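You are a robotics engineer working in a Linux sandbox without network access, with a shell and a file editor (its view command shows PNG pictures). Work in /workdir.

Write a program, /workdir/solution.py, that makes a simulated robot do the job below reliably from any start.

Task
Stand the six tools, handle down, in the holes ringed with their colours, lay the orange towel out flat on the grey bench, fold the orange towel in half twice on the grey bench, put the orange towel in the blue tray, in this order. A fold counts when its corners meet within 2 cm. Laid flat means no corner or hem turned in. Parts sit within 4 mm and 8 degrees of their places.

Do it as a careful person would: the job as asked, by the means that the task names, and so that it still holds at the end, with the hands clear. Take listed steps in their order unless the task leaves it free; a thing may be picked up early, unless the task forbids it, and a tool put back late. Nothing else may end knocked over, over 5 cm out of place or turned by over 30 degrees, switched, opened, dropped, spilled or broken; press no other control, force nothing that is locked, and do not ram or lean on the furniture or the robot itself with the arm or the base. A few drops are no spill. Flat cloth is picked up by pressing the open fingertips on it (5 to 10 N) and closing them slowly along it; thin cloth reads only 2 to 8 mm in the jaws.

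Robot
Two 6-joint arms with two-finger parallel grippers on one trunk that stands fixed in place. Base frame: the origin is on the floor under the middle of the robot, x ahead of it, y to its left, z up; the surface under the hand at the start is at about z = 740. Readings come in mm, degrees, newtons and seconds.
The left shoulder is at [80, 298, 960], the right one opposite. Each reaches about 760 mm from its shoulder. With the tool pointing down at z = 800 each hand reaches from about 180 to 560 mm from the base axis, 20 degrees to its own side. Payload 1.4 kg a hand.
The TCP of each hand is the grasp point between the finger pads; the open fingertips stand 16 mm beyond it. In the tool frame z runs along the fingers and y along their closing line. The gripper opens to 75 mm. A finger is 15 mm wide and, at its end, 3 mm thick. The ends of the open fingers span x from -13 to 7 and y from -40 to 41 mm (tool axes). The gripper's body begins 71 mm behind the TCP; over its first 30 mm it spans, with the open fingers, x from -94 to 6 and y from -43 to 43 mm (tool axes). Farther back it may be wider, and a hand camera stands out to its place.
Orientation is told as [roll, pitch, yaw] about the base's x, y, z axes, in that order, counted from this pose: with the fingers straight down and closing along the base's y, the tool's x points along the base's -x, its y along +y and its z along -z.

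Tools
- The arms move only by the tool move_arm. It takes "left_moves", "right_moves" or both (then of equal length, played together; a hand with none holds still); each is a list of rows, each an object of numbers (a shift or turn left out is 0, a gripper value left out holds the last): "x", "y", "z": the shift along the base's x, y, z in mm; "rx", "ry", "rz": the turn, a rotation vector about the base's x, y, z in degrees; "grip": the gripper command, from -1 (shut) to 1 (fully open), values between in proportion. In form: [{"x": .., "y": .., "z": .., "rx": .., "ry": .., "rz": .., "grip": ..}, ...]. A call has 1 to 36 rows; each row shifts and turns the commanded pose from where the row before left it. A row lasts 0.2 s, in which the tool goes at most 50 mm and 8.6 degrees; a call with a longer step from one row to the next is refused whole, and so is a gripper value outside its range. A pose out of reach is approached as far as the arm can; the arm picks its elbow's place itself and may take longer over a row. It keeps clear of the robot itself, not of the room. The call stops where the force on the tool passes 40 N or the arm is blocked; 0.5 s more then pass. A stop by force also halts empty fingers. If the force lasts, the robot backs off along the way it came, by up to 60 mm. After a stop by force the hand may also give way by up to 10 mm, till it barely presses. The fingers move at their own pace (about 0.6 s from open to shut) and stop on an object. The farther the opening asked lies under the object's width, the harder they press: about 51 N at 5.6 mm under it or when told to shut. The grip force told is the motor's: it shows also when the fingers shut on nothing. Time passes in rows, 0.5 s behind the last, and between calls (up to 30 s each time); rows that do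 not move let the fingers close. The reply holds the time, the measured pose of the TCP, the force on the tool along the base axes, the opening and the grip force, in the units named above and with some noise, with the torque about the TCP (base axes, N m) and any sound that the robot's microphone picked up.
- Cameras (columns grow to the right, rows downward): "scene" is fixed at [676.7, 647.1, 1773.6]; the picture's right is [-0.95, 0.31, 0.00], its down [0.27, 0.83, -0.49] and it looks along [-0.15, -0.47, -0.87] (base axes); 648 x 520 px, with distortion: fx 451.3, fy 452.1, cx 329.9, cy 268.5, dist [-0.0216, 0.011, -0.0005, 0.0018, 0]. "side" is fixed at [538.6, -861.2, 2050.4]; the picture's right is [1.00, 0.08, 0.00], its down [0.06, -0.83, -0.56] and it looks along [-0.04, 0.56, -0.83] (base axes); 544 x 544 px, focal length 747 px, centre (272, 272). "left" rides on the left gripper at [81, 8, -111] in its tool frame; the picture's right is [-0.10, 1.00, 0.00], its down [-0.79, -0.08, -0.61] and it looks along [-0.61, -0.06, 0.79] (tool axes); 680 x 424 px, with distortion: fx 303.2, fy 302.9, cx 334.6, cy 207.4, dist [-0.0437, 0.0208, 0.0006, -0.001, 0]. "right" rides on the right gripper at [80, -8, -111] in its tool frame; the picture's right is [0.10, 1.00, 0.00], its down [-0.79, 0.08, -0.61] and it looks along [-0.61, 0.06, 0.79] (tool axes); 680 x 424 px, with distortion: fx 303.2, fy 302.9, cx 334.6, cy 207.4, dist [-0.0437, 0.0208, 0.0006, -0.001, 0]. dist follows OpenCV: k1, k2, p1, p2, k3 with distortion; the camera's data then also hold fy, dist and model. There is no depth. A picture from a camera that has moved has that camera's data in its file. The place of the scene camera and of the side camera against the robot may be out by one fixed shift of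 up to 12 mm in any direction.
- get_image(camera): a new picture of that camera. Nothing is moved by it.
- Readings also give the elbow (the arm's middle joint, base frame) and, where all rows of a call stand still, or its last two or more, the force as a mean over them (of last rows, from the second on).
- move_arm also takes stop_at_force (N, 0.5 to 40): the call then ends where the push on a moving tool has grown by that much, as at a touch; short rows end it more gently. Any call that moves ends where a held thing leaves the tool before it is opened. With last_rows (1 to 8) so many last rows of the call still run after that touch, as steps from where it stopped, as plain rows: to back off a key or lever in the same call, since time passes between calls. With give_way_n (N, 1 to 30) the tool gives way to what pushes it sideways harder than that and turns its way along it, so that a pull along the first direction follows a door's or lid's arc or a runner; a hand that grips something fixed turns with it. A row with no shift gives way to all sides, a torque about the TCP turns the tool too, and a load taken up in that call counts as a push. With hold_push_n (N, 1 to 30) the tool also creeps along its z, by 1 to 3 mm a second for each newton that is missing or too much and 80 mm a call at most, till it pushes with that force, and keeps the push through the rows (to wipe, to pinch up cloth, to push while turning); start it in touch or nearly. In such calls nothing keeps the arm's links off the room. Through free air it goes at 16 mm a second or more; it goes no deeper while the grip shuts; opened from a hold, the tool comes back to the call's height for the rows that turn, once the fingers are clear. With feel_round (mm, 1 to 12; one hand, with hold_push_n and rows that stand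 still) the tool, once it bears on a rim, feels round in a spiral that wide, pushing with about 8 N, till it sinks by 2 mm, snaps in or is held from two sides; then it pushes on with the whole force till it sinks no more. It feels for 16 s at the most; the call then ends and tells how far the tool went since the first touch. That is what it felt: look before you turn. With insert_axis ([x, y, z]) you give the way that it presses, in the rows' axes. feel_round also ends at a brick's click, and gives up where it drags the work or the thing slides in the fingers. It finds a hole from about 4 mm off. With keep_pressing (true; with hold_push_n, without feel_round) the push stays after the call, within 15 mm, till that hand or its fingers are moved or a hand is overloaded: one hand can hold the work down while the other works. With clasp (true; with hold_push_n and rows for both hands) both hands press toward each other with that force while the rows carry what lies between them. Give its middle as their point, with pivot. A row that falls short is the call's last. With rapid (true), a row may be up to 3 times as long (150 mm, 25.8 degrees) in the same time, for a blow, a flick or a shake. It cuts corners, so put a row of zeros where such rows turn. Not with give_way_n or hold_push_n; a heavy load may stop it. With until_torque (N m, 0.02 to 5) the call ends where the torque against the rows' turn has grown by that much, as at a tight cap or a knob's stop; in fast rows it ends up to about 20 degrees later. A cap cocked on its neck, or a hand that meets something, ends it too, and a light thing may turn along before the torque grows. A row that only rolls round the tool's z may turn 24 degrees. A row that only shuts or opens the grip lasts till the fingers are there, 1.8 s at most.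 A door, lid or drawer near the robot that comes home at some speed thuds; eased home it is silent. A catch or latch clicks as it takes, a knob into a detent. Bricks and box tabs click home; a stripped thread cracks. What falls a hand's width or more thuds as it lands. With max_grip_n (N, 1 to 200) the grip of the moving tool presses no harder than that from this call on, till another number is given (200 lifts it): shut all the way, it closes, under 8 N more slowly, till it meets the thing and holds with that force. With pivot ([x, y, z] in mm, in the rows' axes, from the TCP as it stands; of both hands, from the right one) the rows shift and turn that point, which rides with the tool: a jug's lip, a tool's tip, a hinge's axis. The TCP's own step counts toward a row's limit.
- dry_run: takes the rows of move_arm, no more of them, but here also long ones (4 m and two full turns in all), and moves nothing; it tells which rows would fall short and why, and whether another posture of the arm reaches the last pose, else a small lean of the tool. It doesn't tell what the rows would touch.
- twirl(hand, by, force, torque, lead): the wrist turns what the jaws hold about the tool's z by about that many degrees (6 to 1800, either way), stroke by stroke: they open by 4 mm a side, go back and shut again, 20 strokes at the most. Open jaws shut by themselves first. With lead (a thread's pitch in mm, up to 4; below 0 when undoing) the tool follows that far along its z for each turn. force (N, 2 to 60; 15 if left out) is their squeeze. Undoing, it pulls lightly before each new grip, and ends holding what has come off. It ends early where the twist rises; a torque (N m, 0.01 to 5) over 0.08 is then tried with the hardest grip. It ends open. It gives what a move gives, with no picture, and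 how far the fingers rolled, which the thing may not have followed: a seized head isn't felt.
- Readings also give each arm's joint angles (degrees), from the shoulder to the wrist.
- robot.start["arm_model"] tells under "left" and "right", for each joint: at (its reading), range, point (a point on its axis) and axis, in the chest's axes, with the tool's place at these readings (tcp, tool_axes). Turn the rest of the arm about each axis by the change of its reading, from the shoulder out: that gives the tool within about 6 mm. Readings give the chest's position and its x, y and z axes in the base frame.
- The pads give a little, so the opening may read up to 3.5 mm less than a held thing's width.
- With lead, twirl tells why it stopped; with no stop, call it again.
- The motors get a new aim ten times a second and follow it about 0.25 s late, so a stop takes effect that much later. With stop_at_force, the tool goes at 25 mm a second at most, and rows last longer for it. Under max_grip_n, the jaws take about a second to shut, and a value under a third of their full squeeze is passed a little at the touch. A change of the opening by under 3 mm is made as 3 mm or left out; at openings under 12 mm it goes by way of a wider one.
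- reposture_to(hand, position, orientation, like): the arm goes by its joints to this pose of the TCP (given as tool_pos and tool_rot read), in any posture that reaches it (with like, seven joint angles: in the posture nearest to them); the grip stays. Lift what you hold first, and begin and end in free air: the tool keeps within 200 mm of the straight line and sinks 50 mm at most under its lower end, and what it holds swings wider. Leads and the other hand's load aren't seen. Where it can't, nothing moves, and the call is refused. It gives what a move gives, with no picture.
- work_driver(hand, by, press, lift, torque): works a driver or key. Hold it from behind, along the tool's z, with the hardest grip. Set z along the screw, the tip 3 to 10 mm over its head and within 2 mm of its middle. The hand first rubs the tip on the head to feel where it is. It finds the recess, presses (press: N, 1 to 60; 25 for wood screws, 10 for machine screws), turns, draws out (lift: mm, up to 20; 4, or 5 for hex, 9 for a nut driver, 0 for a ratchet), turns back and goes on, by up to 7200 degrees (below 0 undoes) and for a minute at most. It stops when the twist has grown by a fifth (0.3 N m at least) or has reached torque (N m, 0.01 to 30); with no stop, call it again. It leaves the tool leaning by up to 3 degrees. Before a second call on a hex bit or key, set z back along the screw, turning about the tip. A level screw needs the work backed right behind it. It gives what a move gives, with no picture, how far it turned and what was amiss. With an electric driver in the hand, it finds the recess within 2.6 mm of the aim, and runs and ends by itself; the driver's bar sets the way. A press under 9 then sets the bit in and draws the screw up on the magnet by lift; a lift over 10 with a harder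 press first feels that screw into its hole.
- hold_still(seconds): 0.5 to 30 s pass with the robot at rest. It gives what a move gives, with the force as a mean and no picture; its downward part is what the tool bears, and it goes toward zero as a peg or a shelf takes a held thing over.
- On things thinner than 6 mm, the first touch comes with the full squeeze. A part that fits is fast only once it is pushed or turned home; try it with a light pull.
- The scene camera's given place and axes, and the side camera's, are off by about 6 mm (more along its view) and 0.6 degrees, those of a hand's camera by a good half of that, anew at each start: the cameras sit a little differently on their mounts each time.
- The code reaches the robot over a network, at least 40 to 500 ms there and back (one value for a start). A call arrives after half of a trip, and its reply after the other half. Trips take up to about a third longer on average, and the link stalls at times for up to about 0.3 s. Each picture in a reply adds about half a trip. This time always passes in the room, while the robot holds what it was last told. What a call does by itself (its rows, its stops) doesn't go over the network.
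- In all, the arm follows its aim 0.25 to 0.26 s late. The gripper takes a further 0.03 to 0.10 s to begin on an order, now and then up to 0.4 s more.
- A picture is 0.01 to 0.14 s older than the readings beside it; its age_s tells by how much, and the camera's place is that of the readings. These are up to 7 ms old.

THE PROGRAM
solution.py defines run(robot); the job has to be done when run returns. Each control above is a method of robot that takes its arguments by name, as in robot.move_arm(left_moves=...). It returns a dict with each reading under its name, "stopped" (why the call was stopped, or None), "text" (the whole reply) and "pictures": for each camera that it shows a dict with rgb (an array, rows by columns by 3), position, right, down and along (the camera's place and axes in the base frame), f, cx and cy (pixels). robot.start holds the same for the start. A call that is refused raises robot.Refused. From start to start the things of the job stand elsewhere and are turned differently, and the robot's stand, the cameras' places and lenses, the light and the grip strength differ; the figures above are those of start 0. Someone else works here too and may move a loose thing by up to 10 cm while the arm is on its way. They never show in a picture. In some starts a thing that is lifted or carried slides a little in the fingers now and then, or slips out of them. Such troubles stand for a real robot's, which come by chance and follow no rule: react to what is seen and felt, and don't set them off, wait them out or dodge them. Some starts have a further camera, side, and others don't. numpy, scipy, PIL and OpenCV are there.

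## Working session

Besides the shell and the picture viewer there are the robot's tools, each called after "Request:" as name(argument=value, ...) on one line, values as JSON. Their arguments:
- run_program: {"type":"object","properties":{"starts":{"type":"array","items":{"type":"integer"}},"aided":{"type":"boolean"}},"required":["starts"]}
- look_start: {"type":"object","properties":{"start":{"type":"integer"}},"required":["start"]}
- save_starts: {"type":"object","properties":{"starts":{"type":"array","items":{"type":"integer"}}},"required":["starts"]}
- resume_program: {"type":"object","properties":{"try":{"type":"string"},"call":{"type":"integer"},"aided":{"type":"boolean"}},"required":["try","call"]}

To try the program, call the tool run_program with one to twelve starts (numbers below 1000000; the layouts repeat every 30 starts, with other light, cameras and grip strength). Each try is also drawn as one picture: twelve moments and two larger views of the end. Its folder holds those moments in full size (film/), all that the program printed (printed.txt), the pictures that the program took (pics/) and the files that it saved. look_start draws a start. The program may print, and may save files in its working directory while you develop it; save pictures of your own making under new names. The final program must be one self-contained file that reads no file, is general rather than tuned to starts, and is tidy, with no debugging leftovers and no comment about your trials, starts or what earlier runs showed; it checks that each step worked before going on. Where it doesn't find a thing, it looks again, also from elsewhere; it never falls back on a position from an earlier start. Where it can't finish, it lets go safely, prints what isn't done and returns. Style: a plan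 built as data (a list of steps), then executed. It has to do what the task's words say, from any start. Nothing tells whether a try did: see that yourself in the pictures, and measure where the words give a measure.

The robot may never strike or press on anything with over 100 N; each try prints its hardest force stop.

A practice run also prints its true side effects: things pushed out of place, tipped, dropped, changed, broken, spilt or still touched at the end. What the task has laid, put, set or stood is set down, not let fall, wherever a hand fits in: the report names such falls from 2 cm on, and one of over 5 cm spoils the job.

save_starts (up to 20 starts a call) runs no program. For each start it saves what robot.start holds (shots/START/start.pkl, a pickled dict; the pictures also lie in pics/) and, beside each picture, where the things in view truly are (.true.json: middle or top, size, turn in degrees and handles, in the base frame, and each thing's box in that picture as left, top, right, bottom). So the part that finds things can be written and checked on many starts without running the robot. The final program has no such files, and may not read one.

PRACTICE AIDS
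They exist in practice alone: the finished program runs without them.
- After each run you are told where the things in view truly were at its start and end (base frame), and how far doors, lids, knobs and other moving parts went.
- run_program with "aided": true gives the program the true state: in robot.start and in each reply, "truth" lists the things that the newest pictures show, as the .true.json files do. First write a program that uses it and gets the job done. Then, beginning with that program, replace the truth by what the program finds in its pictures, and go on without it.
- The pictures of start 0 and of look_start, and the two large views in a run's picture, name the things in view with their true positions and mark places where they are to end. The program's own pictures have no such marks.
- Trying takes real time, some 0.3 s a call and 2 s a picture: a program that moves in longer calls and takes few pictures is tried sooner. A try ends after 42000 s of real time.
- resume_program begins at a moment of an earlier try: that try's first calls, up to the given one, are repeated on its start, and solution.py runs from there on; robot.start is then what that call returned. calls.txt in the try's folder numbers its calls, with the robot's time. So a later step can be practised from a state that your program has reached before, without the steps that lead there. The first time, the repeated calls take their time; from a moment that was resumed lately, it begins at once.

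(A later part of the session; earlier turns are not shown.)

```bash
cd /workdir/dev; cat devlib.py t6.py; cat v.py; sed -n 1,140p src/50_survey.py
```

```text
# ======== development helpers (not part of the final program)
import copy, os, pickle, time, traceback
np.set_printoptions(precision=1, suppress=True, linewidth=220)
_STATE = dict(t=0.0, calls=0, truth={}, n=0)
def LOG(*a):
    with open('log.txt', 'a') as f:
        print('%6.1f #%d' % (_STATE['t'], _STATE['calls']), *[round(float(x), 2) if isinstance(x, (float, np.floating)) else x for x in a], file=f)
def SAVE(name, image):
    _STATE['n'] += 1
    cv2.imwrite('d%03d_%s.png' % (_STATE['n'], name), np.ascontiguousarray(image[..., ::-1]) if image.ndim == 3 else image)
def DUMP(name, thing):
    _STATE['n'] += 1
    pickle.dump(thing, open('d%03d_%s.pkl' % (_STATE['n'], name), 'wb'))
def TRUTH(name):
    return _STATE['truth'].get(name)
def ALIAS():
    import sys, types
    m = types.ModuleType('<run_path>'); m.__dict__.update(globals()); sys.modules['<run_path>'] = m
def _slim(self):
    d = dict(self.__dict__); d.pop('lab', None); d['free'] = d['free'].astype(np.uint8); return d
def _fat(self, d):
    self.__dict__.update(d); self.free = self.free.astype(np.float32); self.lab = cv2.cvtColor(self.rgb.astype(np.float32) / 255, cv2.COLOR_RGB2Lab)
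View.__getstate__, View.__setstate__ = _slim, _fat
class Spy:
    def __init__(self, robot):
        ALIAS()
        self._r = robot; self.start = robot.start; self.Refused = robot.Refused
        self._see(robot.start)
    def _see(self, r):
        _STATE['t'] = r.get('t', _STATE['t'])
        for o in r.get('truth', []):
            if 'top' in o: _STATE.setdefault('places', {})[o['name']] = o
            if 'centre' in o: _STATE['truth'][o['name']] = o
        odd = {k: v for k, v in r.items() if not any(s in k for s in ('tool_', 'ft_force', 'torque', 'gripper_', 'joint angles', 'elbow', 'chest', 'truth', 'pictures', 'text', 'arm_model', 'joints allow', 'mean force', 'taken', 'stops so far', 'stopped in')) and k != 't' and v}
        if odd: LOG('  REPLY', odd)
    def __getattr__(self, name):
        def call(**k):
            r = getattr(self._r, name)(**k)
            _STATE['calls'] += 1
            self._see(r)
            return r
        return call
def CHECKPOINT(tag, scene, *things):
    robot, scene.rig.robot = scene.rig.robot, None
    pickle.dump((scene, things), open('cp_%d.pkl' % _STATE['calls'], 'wb'))
    scene.rig.robot = robot
    LOG('checkpoint', tag)
def RESTORE(robot, path):
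    scene, things = pickle.load(open(path, 'rb'))
    scene.rig.robot = robot
    if getattr(scene, 'tray', None) is None:
        scene.tray = None
    _STATE['calls'] = int(path.split('_')[-1][:-4])
    return (scene, *things)
def TOWEL():
    o = TRUTH('orange towel')
    return np.array(o['own_corners'])
def SNAP(rig, tag, names=None):
    views = [rig.look(n) for n in (names or rig.fixed)]
    DUMP(tag, views)
    o = TRUTH('orange towel') or {}
    LOG('SNAP', _STATE['n'], tag, np.array(o.get('own_corners', [])).astype(int).tolist(), o.get('lies_open'), o.get('top_z'), {k: v for k, v in o.items() if k not in ('name', 'centre', 'corners', 'own_corners', 'lies_open', 'top_z', 'box')})
    return views
def TRUE_TRAY(scene):
    o = TRUTH('blue tray') or _STATE['places']['blue tray']
    scene.tray = Tray(level_pose(o.get('centre', o.get('top')), wrap(o['yaw'] + 90, 180)))
def P(*a): return np.array(a, float)
def two(rig, a, b, Ra, Rb):
    return {rig.left: (np.array(a, float), Ra), rig.right: (np.array(b, float), Rb)}
def go(rig, *steps, **k):
    LOG('   slack', [[round(a.slack(p)) for a, p in poses.items()] for poses in steps])
    rig.move({a: [poses[a] for poses in steps] for a in steps[0]}, **k)
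def VARIANT(base, variants):
    "the variant for this try, by the number of its folder"
    import glob
    n = max(int(os.path.basename(d)[:3]) for d in glob.glob('/workdir/runs/[0-9]*'))
    LOG('VARIANT', n, os.getcwd(), variants[(n - base) % len(variants)])
    return variants[(n - base) % len(variants)]
def CORNERS():
    o = TRUTH('orange towel') or {}
    return '| %s %s' % (str(np.array(o.get('own_corners', [])).astype(int).tolist()).replace(' ', ''), o.get('lies_open'))
VAR = {}
def REPORT():
    o = TRUTH('orange towel'); t = TRUTH('blue tray')
    if not o: return ''
    c = np.array(o['own_corners']); d = cdist(c[:, :2], c[:, :2]); order = c[:, 2].argsort()
    return 'open %s top %s pairs %s by height %s tray %s' % (o.get('lies_open'), o.get('top_z'), d[np.triu_indices(4, 1)].round(), (c[order] - c[order[0]] * [1, 1, 0]).astype(int).tolist(), t and (t['centre'], t['yaw']))
def AUTORESTORE(robot):
    import glob, re
    best = (1e9, None)
    for log in glob.glob('/workdir/runs/*/log.txt'):
        for t, n in re.findall(r'([\d.]+) #(\d+) checkpoint', open(log).read()):
            path = os.path.dirname(log) + '/cp_%s.pkl' % n
            if abs(float(t) - robot.start['t']) < 1.5 and os.path.exists(path):
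                s, _ = pickle.load(open(path, 'rb'))
                d = sum(length(forward(a.side, a.q)[0] - robot.start[a.name + '_tool_pos']) for a in s.rig.arms.values()) + abs(float(t) - robot.start['t'])
                best = min(best, (d, path))
    out = RESTORE(robot, best[1])
    LOG('restored', best)
    for a in out[0].rig.arms.values():
        a.read(robot.start)
    return out
def ORDER():
    "truth indices: A1 (lower near), A2 (upper near), B1 (lower far), B2 (upper far) of the halved towel"
    if not TRUTH('orange towel'): return
    c = TOWEL(); o = c[:, 0].argsort(); held, free = o[:2], o[2:]
    held = held[np.argsort(-c[held, 1])]; free = free[np.argsort(-c[free, 1])]
    VAR['order'] = [free[0], held[0], free[1], held[1]]
def STACK():
    return TOWEL()[VAR['order']]
def shots(scene, tag, aims):
    rig = scene.rig
    travel(scene, {rig.right: rest_pose(rig.right)}, rest=0)
    views = [close_view(scene, rig.left, *a) for a in aims]
    DUMP(tag, views); LOG('  SHOT', _STATE['n'], tag, scene.towel.round().tolist(), STACK().round(1).tolist())
    pickle.dump((scene.towel, STACK(), VAR.get('strips')), open('m%03d.pkl' % _STATE['n'], 'wb'))
def flat_and_iron(scene):
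    lay_flat(scene); rig = scene.rig
    c = TOWEL(); strokes = {}
    for arm, k in ((rig.left, 0), (rig.right, 1)):
        if c[length(c[:, :2] - scene.towel[k]).argmin(), 2] > 748:
            u = at_height(unit(unit(scene.towel[3 - k] - scene.towel[k]) + unit(scene.towel[k ^ 1] - scene.towel[k])), 0)
            strokes[arm] = (at_height(scene.towel[k], BENCH + 10) + 32 * u, -26 * u)
    if strokes:
        LOG('  IRON', CORNERS()); slide(scene, strokes, 0.5); rig.look('scene'); LOG('  IRONED', CORNERS())
def fold1(scene):
    fold_once(scene); rig = scene.rig; arms = [rig.left, rig.right]
    for n in range(4):
        views = overview(scene, arms); DUMP('halfover', views)
        if not lies_as(HALVED, scene, views): return
        c, s = scene.towel, STACK()
        errs = (s[[0, 2]] + [8, 0, 0] - s[[1, 3]]) * [1, 1, 0]
        LOG('  HALF', n, (s[[1, 3]] - s[[0, 2]]).round().tolist(), (s[2] - s[0]).round())
        mid = at_height((c[0] + c[3]) / 2, BENCH + 8)
        shots(scene, 'half', [(mid, -90, 48), (mid, -90, 28)] + [(at_height(c[0], BENCH + 8), -45, 40), (at_height(c[3], BENCH + 8), -100, 40)] * (n == 0))
        if length(errs).max() < 5 and n or n == 3: break
        strokes = {}
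        for arm, k, e in zip(arms, (0, 3), errs):
            if length(e) > 3.5:
                strokes[arm] = (at_height(c[k] + 45 * unit(c[3 - k] - c[k]) + (40 if e[1] > -4 else 100) * unit(c[k ^ 1] - c[k]), BENCH + 12), e)
        if not strokes: break
        slide(scene, strokes)
def fold2(scene):
    fold_again(scene); rig = scene.rig; arms = [rig.left, rig.right]
    for n in range(3):
        views = overview(scene, arms); DUMP('quartover', views)
        if not lies_as(QUARTERED, scene, views): return
        c, s = scene.towel, STACK()
        e = (s[2:].mean(0) - s[:2].mean(0)) * [1, 1, 0]
        LOG('  QUART', n, (s - s[2] * [1, 1, 0]).round().tolist(), cdist(s[:, :2], s[:, :2]).max())
        corner = at_height(c[3], BENCH + 12)
        shots(scene, 'quart', [(corner - [30, 0, 0], -90, 52), (corner - [20, 20, 0], -105, 28)])
        if length(e) < 5 or n == 2: break
        slide(scene, {rig.left: (at_height(c[3] + 40 * unit(c[2] - c[3]) + 40 * unit(c[0] - c[3]), BENCH + 24), e)})
def run(robot):
    robot = Spy(robot)
    scene = Scene(robot); rig = scene.rig
    survey(scene)
    scene.stand.filled = set(COLOURS); scene.board.lying = {}
    withdraw(rig)
    CHECKPOINT('surveyed', scene)
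    r = np.random.default_rng(int(abs(robot.start['left_tool_pos'][0] * 10 + robot.start['right_tool_pos'][1] * 1000)))
    VAR.update(until=520, rng=r, high=int(r.choice([105, 200])))
    LOG(VAR)
    plan = build_plan(scene)[6:]
    plan[:3] = [s._replace(action=a) for s, a in zip(plan, (flat_and_iron, fold1, fold2))]
    left = execute(scene, [Step('', lambda s: 0, None, 1)] + plan)
    LOG('LEFT', [s.name for s in left])
import sys,re,glob,numpy as np
run=sys.argv[1]
dirs=sorted(glob.glob(f'/workdir/runs/{run}_start*'),key=lambda d:int(d.split('start')[-1]))
if len(sys.argv)>2: dirs=[f'/workdir/runs/{run}_start{s}' for s in sys.argv[2:]]
num=lambda s:[float(x) for x in re.findall(r'-?\d+\.?\d*',s)]
for d in dirs:
    out=[]; last=None; wp=np.zeros(2)
    for l in open(d+'/log.txt'):
        m=re.match(r'\s*([\d.]+) #(\d+)\s+(\S+)(.*)',l)
        if not m: continue
        t,n,key,rest=m.groups(); head,_,c=rest.partition('|'); c=num(c); C=np.array(c[:12]).reshape(4,3) if len(c)>=12 else None; v=num(head)
        if key=='workplace': wp=np.array(v[:2])
        if key=='tip':
            p=np.array(num(head.split('seen')[1])); dist=np.linalg.norm(C[:,:2]-p[:2],axis=1) if C is not None else np.zeros(1)
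            last='%s%d:%d/f%.2f'%(head.split()[0][0].upper(),dist.argmin(),dist.min(),p[4])
        if key=='shut': out.append((last or 'pinch')+'/w'+','.join('%.1f'%w for w in v[6::7])); last=None
        if key=='trail': out.append('trail%d'%v[-1])
        if key=='stretch': out.append('S%d>%d'%(v[0],v[1]))
        if key=='flaps': out.append('flaps')
        if key in('AWAY','TOWARD') and C is not None:
            o=C[np.argsort(C[:,0])]; o=o[:2] if key=='AWAY' else o[2:]; o=o[np.argsort(-o[:,1])]
            out.append('%s%d(%d,%d w%d z%d %d%%)'%(key[0],v[0],*(o[:,0]-wp[0]),np.linalg.norm(o[0,:2]-o[1,:2]),o[:,2].max()-740,100*c[12]))
        if key=='SIDE': out.append('Y'+re.sub(r'[ .]+',' ',head.strip()))
        if key=='UNFLAT': out.append('|'+str(re.search(r'open (\S+)',l) and re.search(r'open (\S+)',l)[1]))
        if key=='TROUBLE': out.append('!'+head.strip()[:45]+'!\n   ')
        if key=='REPLY': out.append('REPLY'+head[:70])
        if key=='wall': out.append('tray')
        if key in('NOT','DONE'): out.append('<%s #%s t%d %s>\n   '%(key,n,float(t),re.search(r'open (\S+) top (\S+)',l) and '%s %s %s'%re.search(r'open (\S+) top (\S+) pairs (.*?\])',l).groups()))
    print(d.split('start')[-1]+':',' '.join(out).replace('!\n    <','! <').rstrip())


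# ---------------------------------------------------------------- what stands on the bench

PLATFORM = (0, 0, 828), (168, 435, 35)  # middle and half size of the slab that the arms stand on
TRAY_HALF, TRAY_WALL, TRAY_TOP, TRAY_FLOOR = np.array([150.0, 120.0]), 6.0, 30.0, 4.0


def box_gap(points, centre, half):
    outside = abs(points - centre) - half
    return length(np.maximum(outside, 0)) + np.minimum(outside.max(-1), 0)


def tool_gap(points, handle):
    end, axis = handle
    s = np.clip((points - end) @ axis, 0, TOOL_LENGTH)
    return length(points - end - np.outer(s, axis)) - np.where(s > HANDLE_LENGTH + 15, HEAD_RADIUS, HANDLE_RADIUS)


def level_pose(xy, yaw):
    return at_height(xy, BENCH), rz(yaw)


class Fixture:
    """A rigid thing with a frame of its own, which pictures of its edges keep up to date."""
    middle = np.zeros(3)

    def __init__(self, pose):
        self.pose = pose

    @property
    def yaw(self):
        return heading(self.pose[1][:, 0])

    def to_base(self, points):
        return self.pose[0] + np.asarray(points, float) @ self.pose[1].T

    def to_local(self, points):
        return (np.asarray(points, float) - self.pose[0]) @ self.pose[1]

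    def placed(self, pose):
        return chain(self.pose, pose)

    def anchor(self, view, guesses=()):
        """The thing's frame as the view shows it, or None; it is sought where it was and at the guessed frames."""
        trials = [(self.pose, 3.0, 0.5, (6, 4, 3, 2)), (self.pose, 4.0, 0.5, (16, 10, 6, 4, 3, 2))]
        trials += [(guess, 12.0, 1.5, (12, 8, 5, 3, 2)) for guess in guesses]
        best = (None, None, 0, 0.0)
        for frame, shift, twist, reaches in trials:
            fit = fit_camera(view, chain(undo(frame), view.pose), np.repeat([shift, twist], 3), self.edges, reaches)
            best = max(best, fit, key=lambda f: f[2])
            if best[3] > 0.85:
                break
        pose, _, agree, share = best
        frame = chain(view.pose, undo(pose)) if agree >= 22 and share > 0.5 else None
        LOG('   anchor', type(self).__name__, view.name, agree, share, frame and frame[0] + frame[1] @ self.middle - self.to_base(self.middle))
        if frame and agree >= 50:
            R = rz(heading(frame[1][:, 0]))
            self.pose = frame[0] + (frame[1] - R) @ self.middle, R
        return frame


class Board(Fixture):
    """The board: which tool belongs in which notch, and where the tools lie that do not stand yet."""

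    def __init__(self, pose, notches):
        super().__init__(pose)
        self.notches = notches
        self.lying = {colour: self.in_notch(colour) for colour in COLOURS}

    def in_notch(self, colour):
        return np.array([NOTCH_X[self.notches[colour]], HANDLE_END_Y, NOTCH_Z]), np.array([0.0, -1.0, 0.0])

    def edges(self, eye):
        return board_edges(eye, self.lying)

    def gap(self, points, but=None):
        points = self.to_local(points)
        return np.min([box_gap(points, (0, 0, 0), (*BOARD_HALF, BOARD_TOP))] + [box_gap(points, (-40, y, 0), (130, 4, RAIL_TOP)) for y in RAIL_Y]
                      + [tool_gap(points, handle) for colour, handle in self.lying.items() if colour != but], axis=0)


class Stand(Fixture):
    """The stand, in the frame that the board has while the stand is at its place on it."""
    middle = np.array([STAND_X, 0.0, STAND_TOP])

    def __init__(self, pose, rings):
        super().__init__(pose)
        self.rings, self.filled = rings, set()

    def hole(self, colour):
        return hole_place(self.rings[colour])

    def in_hole(self, colour):
        return self.hole(colour) - HOLE_DEPTH * UP, UP

    def edges(self, eye):
        return stand_edges(eye, self.rings)

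    def gap(self, points):
        points = self.to_local(points)
        return np.min([box_gap(points, (STAND_X, 0, 0), (*STAND_HALF, STAND_TOP))] + [tool_gap(points, self.in_hole(c)) for c in self.filled], axis=0)


class Tray(Fixture):
    """The tray, in a frame on the bench under its middle, x along its length."""

    @property
    def corners(self):
        return rectangle(self.pose[0], self.yaw, TRAY_HALF)

    def gap(self, points):
        points = self.to_local(points)
        wall = abs(box_gap(points[:, :2], 0, TRAY_HALF - TRAY_WALL / 2)) - TRAY_WALL / 2
        return np.maximum(wall, points[:, 2] - TRAY_TOP)


class Scene:
    """The robot and all that is known about the bench."""

    def __init__(self, robot):
        self.rig = Rig(robot)
        self.board = self.stand = self.tray = None
        self.workplace = np.array([260.0, 0.0])  # the middle of the flat towel's near hem
        self.tray_moved = np.zeros(3)  # the shift and turn that the robot has given the tray
        self.towel = None  # its corners, while it lies flat or folded
        self.pickups = 0  # how often it was taken up as a heap
        self.holds = {}  # for each hand with cloth, its axes while the cloth runs from it along the base's x

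    def gap(self, points, but=None):
        """How far each point is from the rigid things on the bench."""
        return np.min([self.board.gap(points, but)] + [thing.gap(points) for thing in (self.stand, self.tray) if thing and thing is not but], axis=0)

    def clearance(self, points, but=None):
        """The least distance of these points from the bench and the rigid things on it."""
        return min(points[:, 2].min() - BENCH, self.gap(points, but).min())

    def room(self, arm, pose, opening, other=None, but=None):
        """The least distance of an arm from the things, the robot and the other arm; the fingertips may touch the bench."""
        centres, radii = body_of(arm.side, pose, opening)
```

```bash
cd /workdir/dev; sed -n 140,290p src/50_survey.py; cat g1.py; cat build.sh; cat ed.py
```

```text
        centres, radii = body_of(arm.side, pose, opening)
        gaps = np.minimum(self.gap(centres, but), box_gap(centres, *PLATFORM))
        behind_tips = (centres - pose[0]) @ pose[1][:, 2] < -20
        room = min((gaps - radii).min(), centres[behind_tips, 2].min() - BENCH)
        if other is not None:
            others, sizes = body_of(-arm.side, other, 45)
            apart = cdist(centres, others) - radii[:, None] - sizes
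            room = min(room, apart.min() - 6, apart[1:4].min() - 20, apart[:, 1:4].min() - 20)
        return room


# ---------------------------------------------------------------- finding the board and calibrating on it

def viewing_pose(arm, target, distance, yaw, roll=0.0):
    """A hand pose that shows the target in the free upper half of the picture, as nearly from above as the arm allows."""
    for lean in range(0, 70, 4):
        R = hand_axes(yaw, lean, roll)
        pose = target - distance * R @ unit([-0.43, 0, 0.9]) - R @ arm.mount()[0], R
        if arm.slack(pose) > 6 and pose[0][0] > 200 and pose[0][2] > BENCH + 120:
            return pose
    return None


def sight_board(view, board, stand):
    """The camera's pose against the untouched board from this picture alone, with its information matrix, or None."""
    marks = {c: np.array([end + s * axis for s in np.linspace(8, HANDLE_LENGTH - 8, 8)] + [stand.hole(c) + 10 * along(a) for a in range(0, 360, 60)])
             for c, (end, axis) in board.lying.items() if c != 'black'}
    pose = align_colours(view, chain(undo(board.pose), view.pose), marks)
    for spread, reaches in (((10.0, 1.5), (8, 5, 3) if view.name in SIDES else (4, 3)), ((30.0, 4.0), (3, 2))):
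        pose, information, agree, share = fit_camera(view, pose, np.repeat(spread, 3), lambda eye: np.hstack([board.edges(eye), stand.edges(eye)]), reaches)
    LOG('  sight', view.name, agree, share)
    return (pose, information) if agree > 70 and share > 0.7 else None


def calibrate(rig, place, sightings, fingertips):
    """Fits the board's place, the arms' errors and the fixed cameras to all sightings of the board at once."""
    names = list(rig.arms) + list(rig.fixed)
    spreads = [ARM_ERROR_SPREAD if name in rig.arms else np.repeat([6.0, 0.5], 3) for name in names]
    cuts = np.cumsum([3] + [len(s) for s in spreads])[:-1]
    floor = np.diag(np.repeat([0.7, 0.15], 3) ** 2)
    weights = [np.linalg.cholesky(np.linalg.inv(3 * np.linalg.inv(information) + floor)).T for _, _, information in sightings]

    def misfit(x):
        place, *errors = np.split(x, cuts)
        errors, trial = dict(zip(names, errors)), undo(level_pose(place, place[2]))
        out = [x[3:] / np.concatenate(spreads)]
        for (view, seen, _), weight in zip(sightings, weights):
            e = errors[view.name]
            if view.name in rig.arms:
                arm = rig.arms[view.name]
                pose = chain(trial, arm.camera(forward(arm.side, arm.true_joints(*view.joints, e)), e))
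            else:
                pose = chain(trial, nudged(view.pose, e))
            out.append(weight @ np.append(pose[0] - seen[0], turn_of(pose[1] @ seen[1].T)))
        for view, tips in fingertips:
            out.append((view.project(FINGERTIPS, rig.arms[view.name].mount(errors[view.name])) - tips).ravel() / 0.8)
        return np.concatenate(out)

    solved = least_squares(misfit, np.append(place, np.zeros(sum(map(len, spreads)))), loss='soft_l1', f_scale=2.0, max_nfev=25)
    misses = length(solved.fun[len(solved.x) - 3:][:6 * len(sightings)].reshape(-1, 6))
    if misses.max() > 8 and len(sightings) > 6:
        return calibrate(rig, place, [s for s, miss in zip(sightings, misses) if miss < misses.max()], fingertips)
    place, *errors = np.split(solved.x, cuts)
    return level_pose(place, place[2]), dict(zip(names, errors)), solved.fun


def rest_pose(arm):
    """Raised at its own side, out of the cameras' and the other arm's way."""
    return np.array([260.0, 400.0 * arm.side, 1020.0]), hand_axes(25 * arm.side, 20)


def look_at(rig, arm, target, distance, swerve=0.0):
    """A picture of the target from above by this hand, or None if it is out of the arm's range."""
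    pose = viewing_pose(arm, target, distance, heading(target - arm_base(arm.side)) + swerve)
    if pose is None:
        return None
    rig.move({arm: [raised(arm.pose, max(pose[0][2] - arm.pose[0][2], 0)), (at_height(pose[0], max(pose[0][2], BENCH + 215)), pose[1])]}, straight=False, rest=4)
    return rig.look(arm.name)


def withdraw(rig):
    """Raises both hands and takes them to their rest."""
    rig.move({arm: [raised(arm.pose, max(BENCH + 215 - arm.pose[0][2], 0))] for arm in rig.arms.values()}, rest=0)
    rig.move({arm: [rest_pose(arm)] for arm in rig.arms.values()}, straight=False, rest=3)


# Looks at the board by each hand: the place along it, the distance, the hand's heading and its roll.
SURVEY_SHOTS = {'left': ((-20, 330, 0, 0), (20, 260, -45, 10), (60, 250, 30, -12), (-60, 260, 85, 0), (10, 250, 70, -25), (0, 280, 110, 15)),
                'right': ((-20, 430, 55, 0), (30, 380, 25, 20), (0, 380, 95, -10), (-30, 420, 75, 15), (0, 400, 45, -15), (20, 330, 65, 5))}


def locate_board(rig):
    """The rough frame of the board, from the fixed cameras and, if need be, from several places of the left hand."""
    views = [rig.look(name) for name in list(rig.fixed) + ['left']]
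    for xy in ((430, 280), (430, 80), (560, 400), None):
        place, yaw, score = max((search_board(view) for view in views), key=lambda found: found[2])
        if score > 0.45 or xy is None and score > 0.3:
            return level_pose(place, yaw), views
        views += [view for view in [xy and look_at(rig, rig.left, at_height(xy, BENCH), 400)] if view]
    raise Failure('the tool board is not in view')


def survey(scene):
    """Finds the board, reads its colours, looks at it from several sides with each hand, and calibrates."""
    rig = scene.rig
    rig.move({arm: [rest_pose(arm)] for arm in rig.arms.values()}, straight=False, openings=dict.fromkeys(rig.arms.values(), FULL_OPENING), rest=3)
    for attempt in range(3):
        frame, views = locate_board(rig)
        for arm in (rig.right, rig.left):
            for x, distance, yaw, roll in SURVEY_SHOTS[arm.name]:
                pose = viewing_pose(arm, frame[0] + frame[1] @ [x, 0, NOTCH_Z], distance - 25 * attempt, yaw + 7 * attempt, roll)
                if pose is not None:
                    rig.move({arm: [pose]}, straight=False, rest=4)
                    views.append(rig.look(arm.name))
            if arm is rig.right:
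                rig.move({arm: [rest_pose(arm)]}, straight=False)
        if learn_from(scene, views) or attempt == 2 and scene.board:
            return
        withdraw(rig)
    raise Failure('the tool board cannot be made out')


def learn_from(scene, views):
    """Reads the colours' order and calibrates; tells whether each hand saw the board often enough."""
    rig = scene.rig
    found = [(view, *search_board(view)) for view in views if view.name == 'left']
    place = np.median([(*xy, yaw) for _, xy, yaw, _ in found], axis=0)
    amounts = sum(score * (length(xy - place[:2]) < 25) * read_colours(view, xy, yaw) for view, xy, yaw, score in found)
    board, stand = Board(level_pose(place, place[2]), assign_colours(amounts[:, :6])), Stand(None, assign_colours(amounts[:, 6:]))
    sightings = [(view, *seen) for view in views for seen in [sight_board(view, board, stand)] if seen]
    counts = [sum(view.name == name for view, _, _ in sightings) for name in SIDES]
    if counts[0] < 2:
        return False
    fingertips = []
    for arm in rig.arms.values():
        own = [view for view in views if view.name == arm.name]
        tips = find_fingertips(own) if len(own) > 3 else None
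        if tips is not None and length(tips - own[0].project(FINGERTIPS, arm.given_mount)).max() < 30:
            fingertips.append((own[0], tips))
    board.pose, errors, fun = calibrate(rig, place, sightings, fingertips)
    stand.pose, scene.board, scene.stand = board.pose, board, stand
    for name, error in errors.items():
        if name in rig.arms:
            rig.arms[name].errors = error
        else:
            rig.fixed[name] = nudged(rig.fixed[name], error)
    LOG('survey', len(views), ''.join(v.name[0] for v, _, _ in sightings), len(fingertips), board.pose[0], board.yaw, 'cost', (fun ** 2).sum(), len(fun), errors)
    return min(counts) >= 3
# offline dry run with a drawn world
exec(open('/workdir/dev/f1.py').read().split("if __name__")[0])
CHECKPOINT=ORDER=lambda *a:None
def dry(s,verbose):
    global LOG
    sc,d=scene_of(s); fake(sc); rig=sc.rig; tr=d['blue tray']; W=dict(tray=Tray(level_pose(tr.get('centre',tr.get('top')),tr['yaw']+90)))
    for a in rig.arms.values(): a.q=a.joints_for(rest_pose(a)); a.aim=a.q.copy()
    A=np.array(d['orange towel']['own_corners'][2][:2]); c=np.array(d['orange towel']['centre'][:2])
    W['towel']=np.array([A,A+130*along(85)[:2],c+[0,110],c+[-90,20],c+[-50,-70],A+130*along(172)[:2]]);W['h']=6
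    pics=rig.robot.start['pictures']
    def look_(n):
        v=View(n,dict(pics[n]),rig.fixed[n] if n in rig.fixed else rig.arms[n].camera()); im=np.full_like(v.rgb,100)
        g=v.on_level(np.stack(np.meshgrid(np.arange(im.shape[1]),np.arange(im.shape[0])),-1)+.5,BENCH); g1=v.on_level(np.stack(np.meshgrid(np.arange(im.shape[1]),np.arange(im.shape[0])),-1)+.5,BENCH+30)
        plan=Plan((0,-700),(1000,600),1.0)
        for poly,h,col in ((W['tray'].corners,30,(30,70,130)),(W['towel'],W['h'],(170,85,35))):
            m=plan.fill(poly)
            for k in (0,.5,1): im[plan.read(m,g+(g1-g)*k*h/30)>.5]=col
        v.rgb=im
        if n in rig.arms: rig.arms[n].hide_gripper(v)
        return v
    rig.look=look_
    G=globals(); saved={}
    def hook(name,after=None,before=None):
        f=saved[name]=G[name]
        def g(*a,**k):
            before and before(); r=f(*a,**k); after and after(); return r
        G[name]=g
    o=lambda *p:sc.workplace+np.array(p,float)
    def tr_(): h=o(25,-170);u=along(40)[:2];v=along(130)[:2];e=h+350*u; W['towel']=np.array([e,e-70*u+70*v,h+60*u+50*v,h+60*u-50*v,e-70*u-70*v])
    def st(t,h=6): return lambda:W.update(towel=t(),h=h)
    hook('trail',before=tr_); hook('shift_tray',after=lambda:W.update(tray=Tray(sc.tray.pose)))
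    hook('trade_corner',before=st(lambda:np.array([o(20,200),o(20,-200),o(240,-85),o(180,-25),o(200,57)])-[0,sc.workplace[1]]))
    hook('lay_near',after=st(lambda:rectangle(o(203,-12),2,(162,145))))
    hook('lay_far',after=st(lambda:rectangle(o(193,-13),-4,(190,148)))); hook('smooth',after=st(lambda:rectangle(o(203,3),2,(204,148))))
    hook('carry_hem',after=lambda:W['h']==6 and W.update(towel=rectangle(o(160,-10),0,(148,100))))
    hook('fold_once',after=st(lambda:rectangle(o(160,-37),-2,(150,97)),12))
    hook('fold_again',after=st(lambda:rectangle(o(135,-37),-2,(75,97)),22))
    hook('put_in_tray',after=st(lambda:rectangle(sc.tray.pose[0],0,(75,97)),22))
    saved['stretch']=G['stretch']; G['stretch']=lambda scene:(saved['stretch'](scene),450)[1]
    saved['TOWEL']=G['TOWEL']; G['TOWEL']=lambda:np.array([[900,900,0.]]*4)
    def pin():
        if W['h']==12: W['towel']=rectangle(o(150,-37),-2,(60,97))
    hook('pinch',after=pin)
    lines=[]; LOG=lambda *a:lines.append(' '.join(str(round(float(x),2) if isinstance(x,(float,np.floating)) else x) for x in a))
    t=time.time(); VAR.update(until=1,rng=np.random.default_rng(0))
    try: left=execute(sc,[Step('', lambda s: 0, None, 1)] + [s._replace(tries=1) for s in build_plan(sc)[6:]])
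    finally:
        G.update(saved)
        if verbose: print('\n'.join(l[:330] for l in lines))
    import re
    worst=[(int(m[2]),int(m[3]),k) for k,l in enumerate(lines) if 'carry' in l for m in re.findall(r'(-?\d+)/(-?\d+)/(-?\d+)/(-?\d+)',l)]
    print(s,'left',[x.name for x in left][:1],[l[:80] for l in lines if 'TROUBLE' in l],'slack',min(worst),'room',min(w[1:] for w in worst),'travel',min((float(l.split()[-1]),k) for k,l in enumerate(lines) if 'travel' in l),round(time.time()-t))
for s in sys.argv[2:]: dry(int(s),int(sys.argv[1]))
#!/bin/bash
# usage: build.sh main.py
cd /workdir; cat dev/src/[0-9]*.py dev/devlib.py "$1" > solution.py && python3 -c "
import ast;ast.parse(open('/workdir/solution.py').read())" && date
def sub(f,a,b,n=1):
    f='/workdir/dev/src/'+f if '/' not in f else f
    s=open(f).read(); assert a in s,(f,a); open(f,'w').write(s.replace(a,b) if n==0 else s.replace(a,b,n))
def cut(f,a,b,new):
    "replace from the start of a up to (not including) b; b=None: to the end"
    f='/workdir/dev/src/'+f if '/' not in f else f
    s=open(f).read(); i=s.index(a); j=len(s) if b is None else s.index(b,i+1); open(f,'w').write(s[:i]+new+s[j:])
```

```bash
cd /workdir/dev; python3 v.py 056 44 33 41; grep -n "HALF\|QUART\|in tray\|lifted\|  in \|down\|apex\|STEP" ../runs/056_start44/log.txt | cut -c1-260
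```

```text
44: |0.3 R2:9/f0.07/w3.6 trail384 L0:50/f0.20/w4.8 S470>460 flaps L3:8/f0.12/w3.8 A2(75,51 w291 z18 77%) |0.77 L0:12/f0.13/w5.0 R1:5/f0.19/w4.6 T3(397,387 w294 z8 91%) |0.94 <DONE #138 t270 1.0 753.0 [294. 497. 412. 409. 511. 291.]>
    pinch/w4.1,3.6 <DONE #174 t346 0.53 757.0 [290. 285.  11.   5. 301. 296.]>
    pinch/w4.6,6.5 <DONE #236 t446 0.27 773.0 [ 5. 10. 19.  5. 18. 14.]>
    pinch/w8.6 <NOT #261 t482 0.26 789.0 [ 6. 15. 25.  9. 20. 11.]>
    |0.26 pinch/w7.2 trail208 L2:103/f0.12/w4.3 S285>274 S380>310 trail250 R3:10/f0.12/w3.6 S380>371 S470>423 flaps R0:12/f0.05/w4.6 A2(153,241 w96 z10 33%) |0.34 !it does not come to lie flat! <NOT #350 t656 0.34 794.0 [262. 136. 229. 245. 289.  94.]>
33: |0.3 R2:12/f0.13/w3.6 trail383 L0:56/f0.07/w4.3 S470>460 flaps L3:12/f0.08/w4.0 A2(66,47 w286 z21 78%) |0.79 L0:7/f0.05/w3.6 R1:11/f0.23/w4.3 T3(391,375 w294 z6 88%) |0.9 <DONE #138 t277 1.0 753.0 [294. 508. 412. 411. 504. 294.]>
    pinch/w6.3,3.6 <NOT #165 t334 0.47 771.0 [287. 283.  34.  31. 300. 293.]>
    |0.47 pinch/w8.2 trail178 L2:8/f0.06/w4.0 S285>279 S380>357 trail373 R0:8/f0.09/w4.0 S470>458 flaps L1:12/f0.12/w4.0 A2(78,83 w295 z4 74%) |0.74 L2:7/f0.10/w4.3 R3:7/f0.08/w4.0 T3(419,419 w292 z13 97%) <DONE #273 t559 0.99 753.0 [292. 502. 404. 399. 488. 286.]>
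    pinch/w4.3,3.6 REPLY {'left hand out of reach, approached as far as the arm can': 'row 3 ( REPLY {'left hand out of reach, approached as far as the arm can': 'row 1 ( !refused it found no way there; nothing moved!
    REPLY {'right hand out of reach, approached as far as the arm can': 'row 15 <DONE #361 t732 0.51 765.0 [292. 295.  11.   3. 285. 287.]>
    pinch/w4.3,5.0 <DONE #389 t781 0.27 782.0 [18. 14.  4. 33. 14. 18.]>
    pinch/w8.6 <DONE #412 t819 0.27 784.0 [ 4. 35. 22. 32. 21. 19.]>
41: tray |0.28 R2:32/f0.18/w3.1 trail411 L0:18/f0.06/w3.7 S470>460 flaps L3:9/f0.05/w4.6 A2(47,48 w295 z8 76%) |0.77 L0:11/f0.08/w4.4 R1:22/f0.07/w5.3 T3(381,400 w295 z4 94%) |0.96 <DONE #151 t312 1.0 753.0 [291. 495. 406. 409. 507. 291.]>
    pinch/w4.6,3.7 <DONE #234 t492 0.52 757.0 [290. 291.   7.   2. 297. 298.]>
    pinch/w6.4,6.8 <DONE #297 t607 0.28 782.0 [18. 21. 19.  3.  4.  6.]>
    pinch/w8.6 <DONE #323 t654 0.26 788.0 [15. 13. 29. 19. 29. 17.]>
    tray
18:  55.0 #29 STEP 
19:  55.0 #29 STEP lay the towel flat
122: 270.2 #138 STEP fold the towel in half
132: 307.0 #151   apex left 3.8 [[560.0, 52.0], [265.0, 58.0]] [[9.0, 0.0], [6.0, 6.0]] [ 16. 104. 176.  64.] 0.77 lack [2.2 0.7] creased 0.0 | [[269,-147,903],[538,-154,941],[574,49,747],[278,52,743]] 0.55
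133: 307.0 #152   apex right 2.4 [[560.0, 49.0], [273.0, 60.0]] [[9.0, -3.0], [13.0, 8.0]] [  8. 112.  96.   0.] 0.74 lack [0.9 0.6] creased 0.0 | [[269,-147,903],[538,-155,941],[574,49,747],[278,52,743]] 0.55
135: 312.7 #153   down [ 2.5 -6.3 14.2] 3.8 [-3.8 -0.7 16.4] 2.4 | [[289,17,759],[555,-5,790],[574,49,747],[278,53,743]] 0.5
139: 321.7 #160   HALF 0 [[11.0, 0.0, 13.0], [5.0, -1.0, 5.0]] [296.   3.   0.]
154: 346.9 #174 STEP fold the towel in half again
161: 362.4 #183   apex left 4.6 [[461.0, -137.0], [456.0, 53.0]] [[-8.0, -2.0], [-4.0, -11.0]] [ 16. 112. 216.  32.] 0.78 lack [1.  0.9] creased 0.0 | [[264,54,878],[464,52,747],[459,55,743],[261,47,861]] 0.36
162: 362.4 #184   apex right 6.2 [[466.0, -145.0], [458.0, 49.0]] [[-6.0, -10.0], [-5.0, -16.0]] [  8.   0. 184. 112.] 0.87 lack [0.7 0.6] creased 0.0 | [[264,54,878],[464,52,747],[459,55,743],[261,47,861]] 0.36
164: 367.1 #185   down [-1.1 -4.7 25.1] 4.6 [ 0.1  2.  24.1] 6.5 | [[438,46,781],[465,55,747],[460,57,743],[431,39,765]] 0.26
168: 374.5 #192   QUART 0 [[-11.0, -9.0, 773.0], [7.0, -7.0, 758.0], [0.0, 0.0, 743.0], [5.0, -2.0, 747.0]] 18.11
181: 401.8 #209   QUART 1 [[-12.0, -8.0, 772.0], [7.0, -7.0, 757.0], [0.0, 0.0, 743.0], [5.0, -2.0, 747.0]] 19.03
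194: 429.4 #226   QUART 2 [[-12.0, -8.0, 773.0], [7.0, -7.0, 758.0], [0.0, 0.0, 743.0], [5.0, -2.0, 747.0]] 19.03
205: 446.3 #236 STEP put the towel in the tray
213: 463.2 #250   lifted 7.2 | [[468,35,757],[465,39,747],[460,42,743],[447,35,772]] 0.19
215: 470.1 #251   in 7.4 [ 42.1 -81.4  20.5] | [[401,-299,761],[397,-296,752],[388,-284,763],[376,-297,777]] 0.24
220: 482.4 #261   in tray 44124 151.7 [ 291.9 -389.6  740. ] -8.71 | [[403,-290,762],[398,-287,751],[389,-284,764],[378,-287,778]] 0.26
225: 482.4 #261 STEP lay the towel flat
```

```bash
cd /workdir/dev; python3 v.py 056 36 47 42 45 | cut -c1-1500; grep -n "travel" ../runs/056_start*/log.txt | awk '$(NF-1) < -10' | cut -c1-200
```

```text
36: |0.3 R2:3/f0.07/w3.0 trail378 L0:2/f0.32/w4.5 S470>459 flaps !the towel is not in view!
    |0.35 REPLY {'right hand out of reach, approached as far as the arm can': 'row 11 !refused it found no way there; nothing moved!
    REPLY {'right hand out of reach, approached as far as the arm can': 'row 1  !refused it found no way there; nothing moved!
    REPLY {'right hand out of reach, approached as far as the arm can': 'row 1  !refused it found no way there; nothing moved!
    REPLY {'right hand out of reach, approached as far as the arm can': 'row 1  !refused it found no way there; nothing moved!
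    REPLY {'right hand out of reach, approached as far as the arm can': 'row 1  !refused it found no way there; nothing moved!
    REPLY {'right hand out of reach, approached as far as the arm can': 'row 1  !refused it found no way there; nothing moved!
    !an arm does not get through!
    REPLY {'right hand out of reach, approached as far as the arm can': 'row 15 !refused it found no way there; nothing moved!
    REPLY {'right hand out of reach, approached as far as the arm can': 'row 1  pinch/w3.7 REPLY {'right hand out of reach, approached as far as the arm can': 'row 3  trail142 L2:7/f0.07/w3.4 S285>271 S380>317 trail354 R0:52/f0.25/w4.5 S380>377 S470>449 flaps L1:5/f0.28/w5.0 A2(99,198 w283 z13 54%) |0.54 L2:5/f0.06/w3.5 R3:2/f0.13/w4.2 T3(363,407 w267 z3 97%) |0.98 L2:6/f0.10/w3.4 R3:5/f0.03/w3.4 T3(426,401 w296 z6 99%) <NOT #229 t545 1.0 751.0 [297. 513. 406. 412. 494. 290.]>
47: |0.3 R2:9/f0.08/w3.7 trail371 L0:61/f0.42/w6.5 S470>443 flaps R3:14/f0.80/w4.1 A2(338,241 w103 z41 40%) |0.43 pinch/w4.1 trail211 L1:34/f0.23/w3.7 S285>281 S380>340 trail294 R2:11/f0.08/w4.4 S380>373 S470>450 !the towel is not in view!
    |0.39 pinch/w8.5 trail241 L0:35/f0.33/w5.8 S380>363 S470>394 flaps R1:8/f0.11/w3.7 A2(113,66 w297 z5 68%) |0.68 L3:7/f0.07/w3.1 R2:6/f0.03/w4.4 T3(431,404 w296 z3 99%) <DONE #255 t494 1.0 753.0 [296. 504. 411. 408. 502. 289.]>
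    !the right hand cannot get at the towel! <NOT #263 t509 1.0 753.0 [296. 504. 411. 408. 502. 289.]>
    pinch/w4.8,4.8 REPLY {'left hand out of reach, approached as far as the arm can': 'row 2 ( REPLY {'left hand out of reach, approached as far as the arm can': 'row 1 ( <DONE #356 t685 0.52 760.0 [296. 307.  18.  20. 277. 288.]>
    pinch/w6.8,6.8 <DONE #417 t788 0.27 785.0 [14. 24. 17. 23. 16.  7.]>
    pinch/w8.5 <DONE #442 t824 0.27 782.0 [26. 19. 14. 34. 27.  7.]>
42: tray |0.28 R2:17/f0.13/w3.2 trail396 L0:10/f0.20/w4.8 S470>456 flaps L3:7/f0.18/w4.8 A2(84,51 w292 z8 75%) |0.74 L0:5/f0.08/w3.4 R1:9/f0.09/w4.0 T3(389,378 w292 z11 90%) |0.93 <DONE #154 t318 1.0 752.0 [290. 493. 409. 407. 508. 291.]>
    pinch/w4.9,4.0 <NOT #182 t381 0.47 768.0 [282. 286.  24.  31. 289. 290.]>
    |0.47 pinch/w6.8 trail196 L1:82/f0.12/w0.0 !the towel is not in the left hand!
    !the right hand has no room or reach there!
45: |0.3 R2:20/f0.18/w3.4 trail338 L0:13/f0.12/w4.4 S380>376 S470>460 flaps L3:13/f0.15/w4.4 A2(86,53 w295 z9 75%) |0.75 L0:7/f0.14/w4.2 R1:13/f0.09/w5.3 T3(403,409 w294 z8 92%) |0.94 L0:8/f0.13/w3.5 R1:11/f0.28/w5.8 A2(98,111 w293 z3 73%) |0.77 L3:9/f0.08/w5.0 R2:14/f0.05/w3.9 T3(420,408 w296 z7 95%) |0.97 <DONE #191 t387 1.0 751.0 [296. 501. 406. 406. 499. 287.]>
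    pinch/w3.4,4.0 <DONE #281 t564 0.54 764.0 [297. 299.  12.  12. 287. 289.]>
    pinch/w7.0,7.8 <DONE #342 t668 0.27 783.0 [16. 22. 24.  9.  8.  7.]>
    pinch/w9.8 <DONE #366 t708 0.27 787.0 [12. 22. 19. 34. 30.  8.]>
../runs/056_start36/log.txt:70: 190.9 #81    travel 270 140 -49.13 -78.15
../runs/056_start43/log.txt:197: 456.6 #241    travel 270 140 -24.18 -70.77
```

```bash
cd /workdir/dev; cat f1.py | head -60; cat env.py; grep -n "^[A-Z_, ]* = " src/30_board.py; ls ../shots
```

```text
exec(open('/workdir/dev/env.py').read())
from layouts import things
def scene_of(s):
    class R:
        start=load(f'/workdir/shots/{s}/start.pkl')
        def get_image(self,camera): return {'pictures':{camera:self.start['pictures'][camera]}}
    sc=Scene(R()); d=things(s); b=d['tool board']
    pose=level_pose(b['centre'],b['yaw']+90)
    sc.board=Board(pose,dict(zip(COLOURS,range(6)))); sc.board.lying={}; sc.stand=Stand(pose,dict(zip(COLOURS,range(6)))); sc.stand.filled=set(COLOURS)
    return sc,d
def tint(v):
    im=v.rgb[...,::-1].copy()
    im[v.free==0]=(im[v.free==0]*0.5+[60,0,60]).astype(np.uint8)
    for m,c in ((v.towel,(0,255,0)),(v.tray,(0,255,255))):
        cv2.drawContours(im,cv2.findContours(m.astype(np.uint8),cv2.RETR_LIST,1)[0],-1,c,1)
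    return im
if __name__=='__main__':
    ims=[]
    for s in range(20):
        sc,d=scene_of(s); t=time.time()
        views=[look(sc,n) for n in ('scene','right')]
        L0=LOG; LOG=(lambda *a:None) if s not in (0,3,5,10) else LOG
        ok=fit_tray(sc,views[:1]); LOG=L0
        tr=d['blue tray']; A=np.array(d['orange towel']['own_corners'][2])
        tips=sorted(towel_footprint(views[:1]).tips(),key=lambda t:t.flaw)
        print(s,ok and (sc.tray.pose[0]-tr.get('centre',tr.get('top')))[:2],ok and round(wrap(sc.tray.yaw-tr['yaw']-90,180),1),[((t.point-A)[:2].astype(int).tolist(),int(t.inward),round(float(t.flaw),2)) for t in tips[:3]],round(time.time()-t,1))
        ims.append(tint(views[0]))
    mont(ims,'/workdir/dev/m.png',5,0.6)
import glob, sys
sys.path.insert(0, '/workdir/dev')
for _f in sorted(glob.glob('/workdir/dev/src/[0-9]*.py')) + ['/workdir/dev/devlib.py']:
    exec(compile(open(_f).read(), _f, 'exec'))
ALIAS()
from mont import mont
def LOG(*a): print(*[round(float(x), 2) if isinstance(x, (float, np.floating)) else x for x in a])
def SAVE(name, image): pass
def DUMP(name, thing): pass
def load(f): return pickle.load(open(f, 'rb'))
import json
def picture_of(f):
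    p = json.load(open(f[:-4] + '.json')); p['rgb'] = cv2.imread(f)[..., ::-1].copy(); return p
class Replay:
    "gives the pictures of a run in their order"
    def __init__(self, run):
        self.start = load('/workdir/shots/%s/start.pkl' % run.split('start')[1])
        self.files = [f for f in sorted(glob.glob('/workdir/runs/%s/pics/*.png' % run)) if not os.path.basename(f).startswith('000')]
    def get_image(self, camera):
        f = self.files.pop(0); assert camera in os.path.basename(f), (f, camera)
        return {'pictures': {camera: picture_of(f)}}
def survey_views(run, n=14):
    r = Replay(run); rig = Rig(r); views = []
    while len(views) < n:
        name = os.path.basename(r.files[0])[:-4].split('_')[-1]
        if name == 'right' and len(views) > 4 and views[-1].name == 'left': break
        views.append(rig.look(name))
    return rig, views
class Fake:
    "a robot that goes exactly where it is told"
    Refused = Exception
    def __init__(self, scene): self.scene = scene
def fake(scene):
    rig = scene.rig
    def play(aims, grips=None, rest=0, **k):
        for a in aims:
            a.aim = aims[a][-1]; a.q = a.aim.copy()
            if grips and a in grips: a.width = max(grips[a][-1], 4)
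        return True
    rig.play = play
    for a in rig.arms.values(): a.aims = lambda track: track
6:BOARD_HALF, BOARD_TOP = np.array([170.0, 110.0]), 12.0
7:STAND_X, STAND_HALF, STAND_TOP = 136.2, np.array([27.0, 104.0]), 52.0
8:RING_PITCH, RING_RADIUS, HOLE_DEPTH = 34.0, 13.1, 32.0
9:NOTCH_X, NOTCH_Z = -149.8 + 43.0 * np.arange(6), 30.4
10:HANDLE_RADIUS, HANDLE_LENGTH, HANDLE_END_Y = 6.5, 110.0, 80.0
11:TOOL_LENGTH, HEAD_RADIUS, END_RADIUS = 155.0, 11.0, 4.0
12:RAIL_Y, RAIL_TOP = (-12.0, 60.0), 28.0
14:CONTRAST = {'red': (0, 1, 0), 'yellow': (0.2, 0, 1), 'green': (0, -1, 0), 'blue': (0, 0, -1), 'purple': (0, 0.6, -0.8),
16:COLOURS = ('red', 'blue', 'yellow', 'green', 'purple', 'black')
0
1
10
11
12
13
14
15
16
17
18
19
2
3
4
5
6
7
8
9
```

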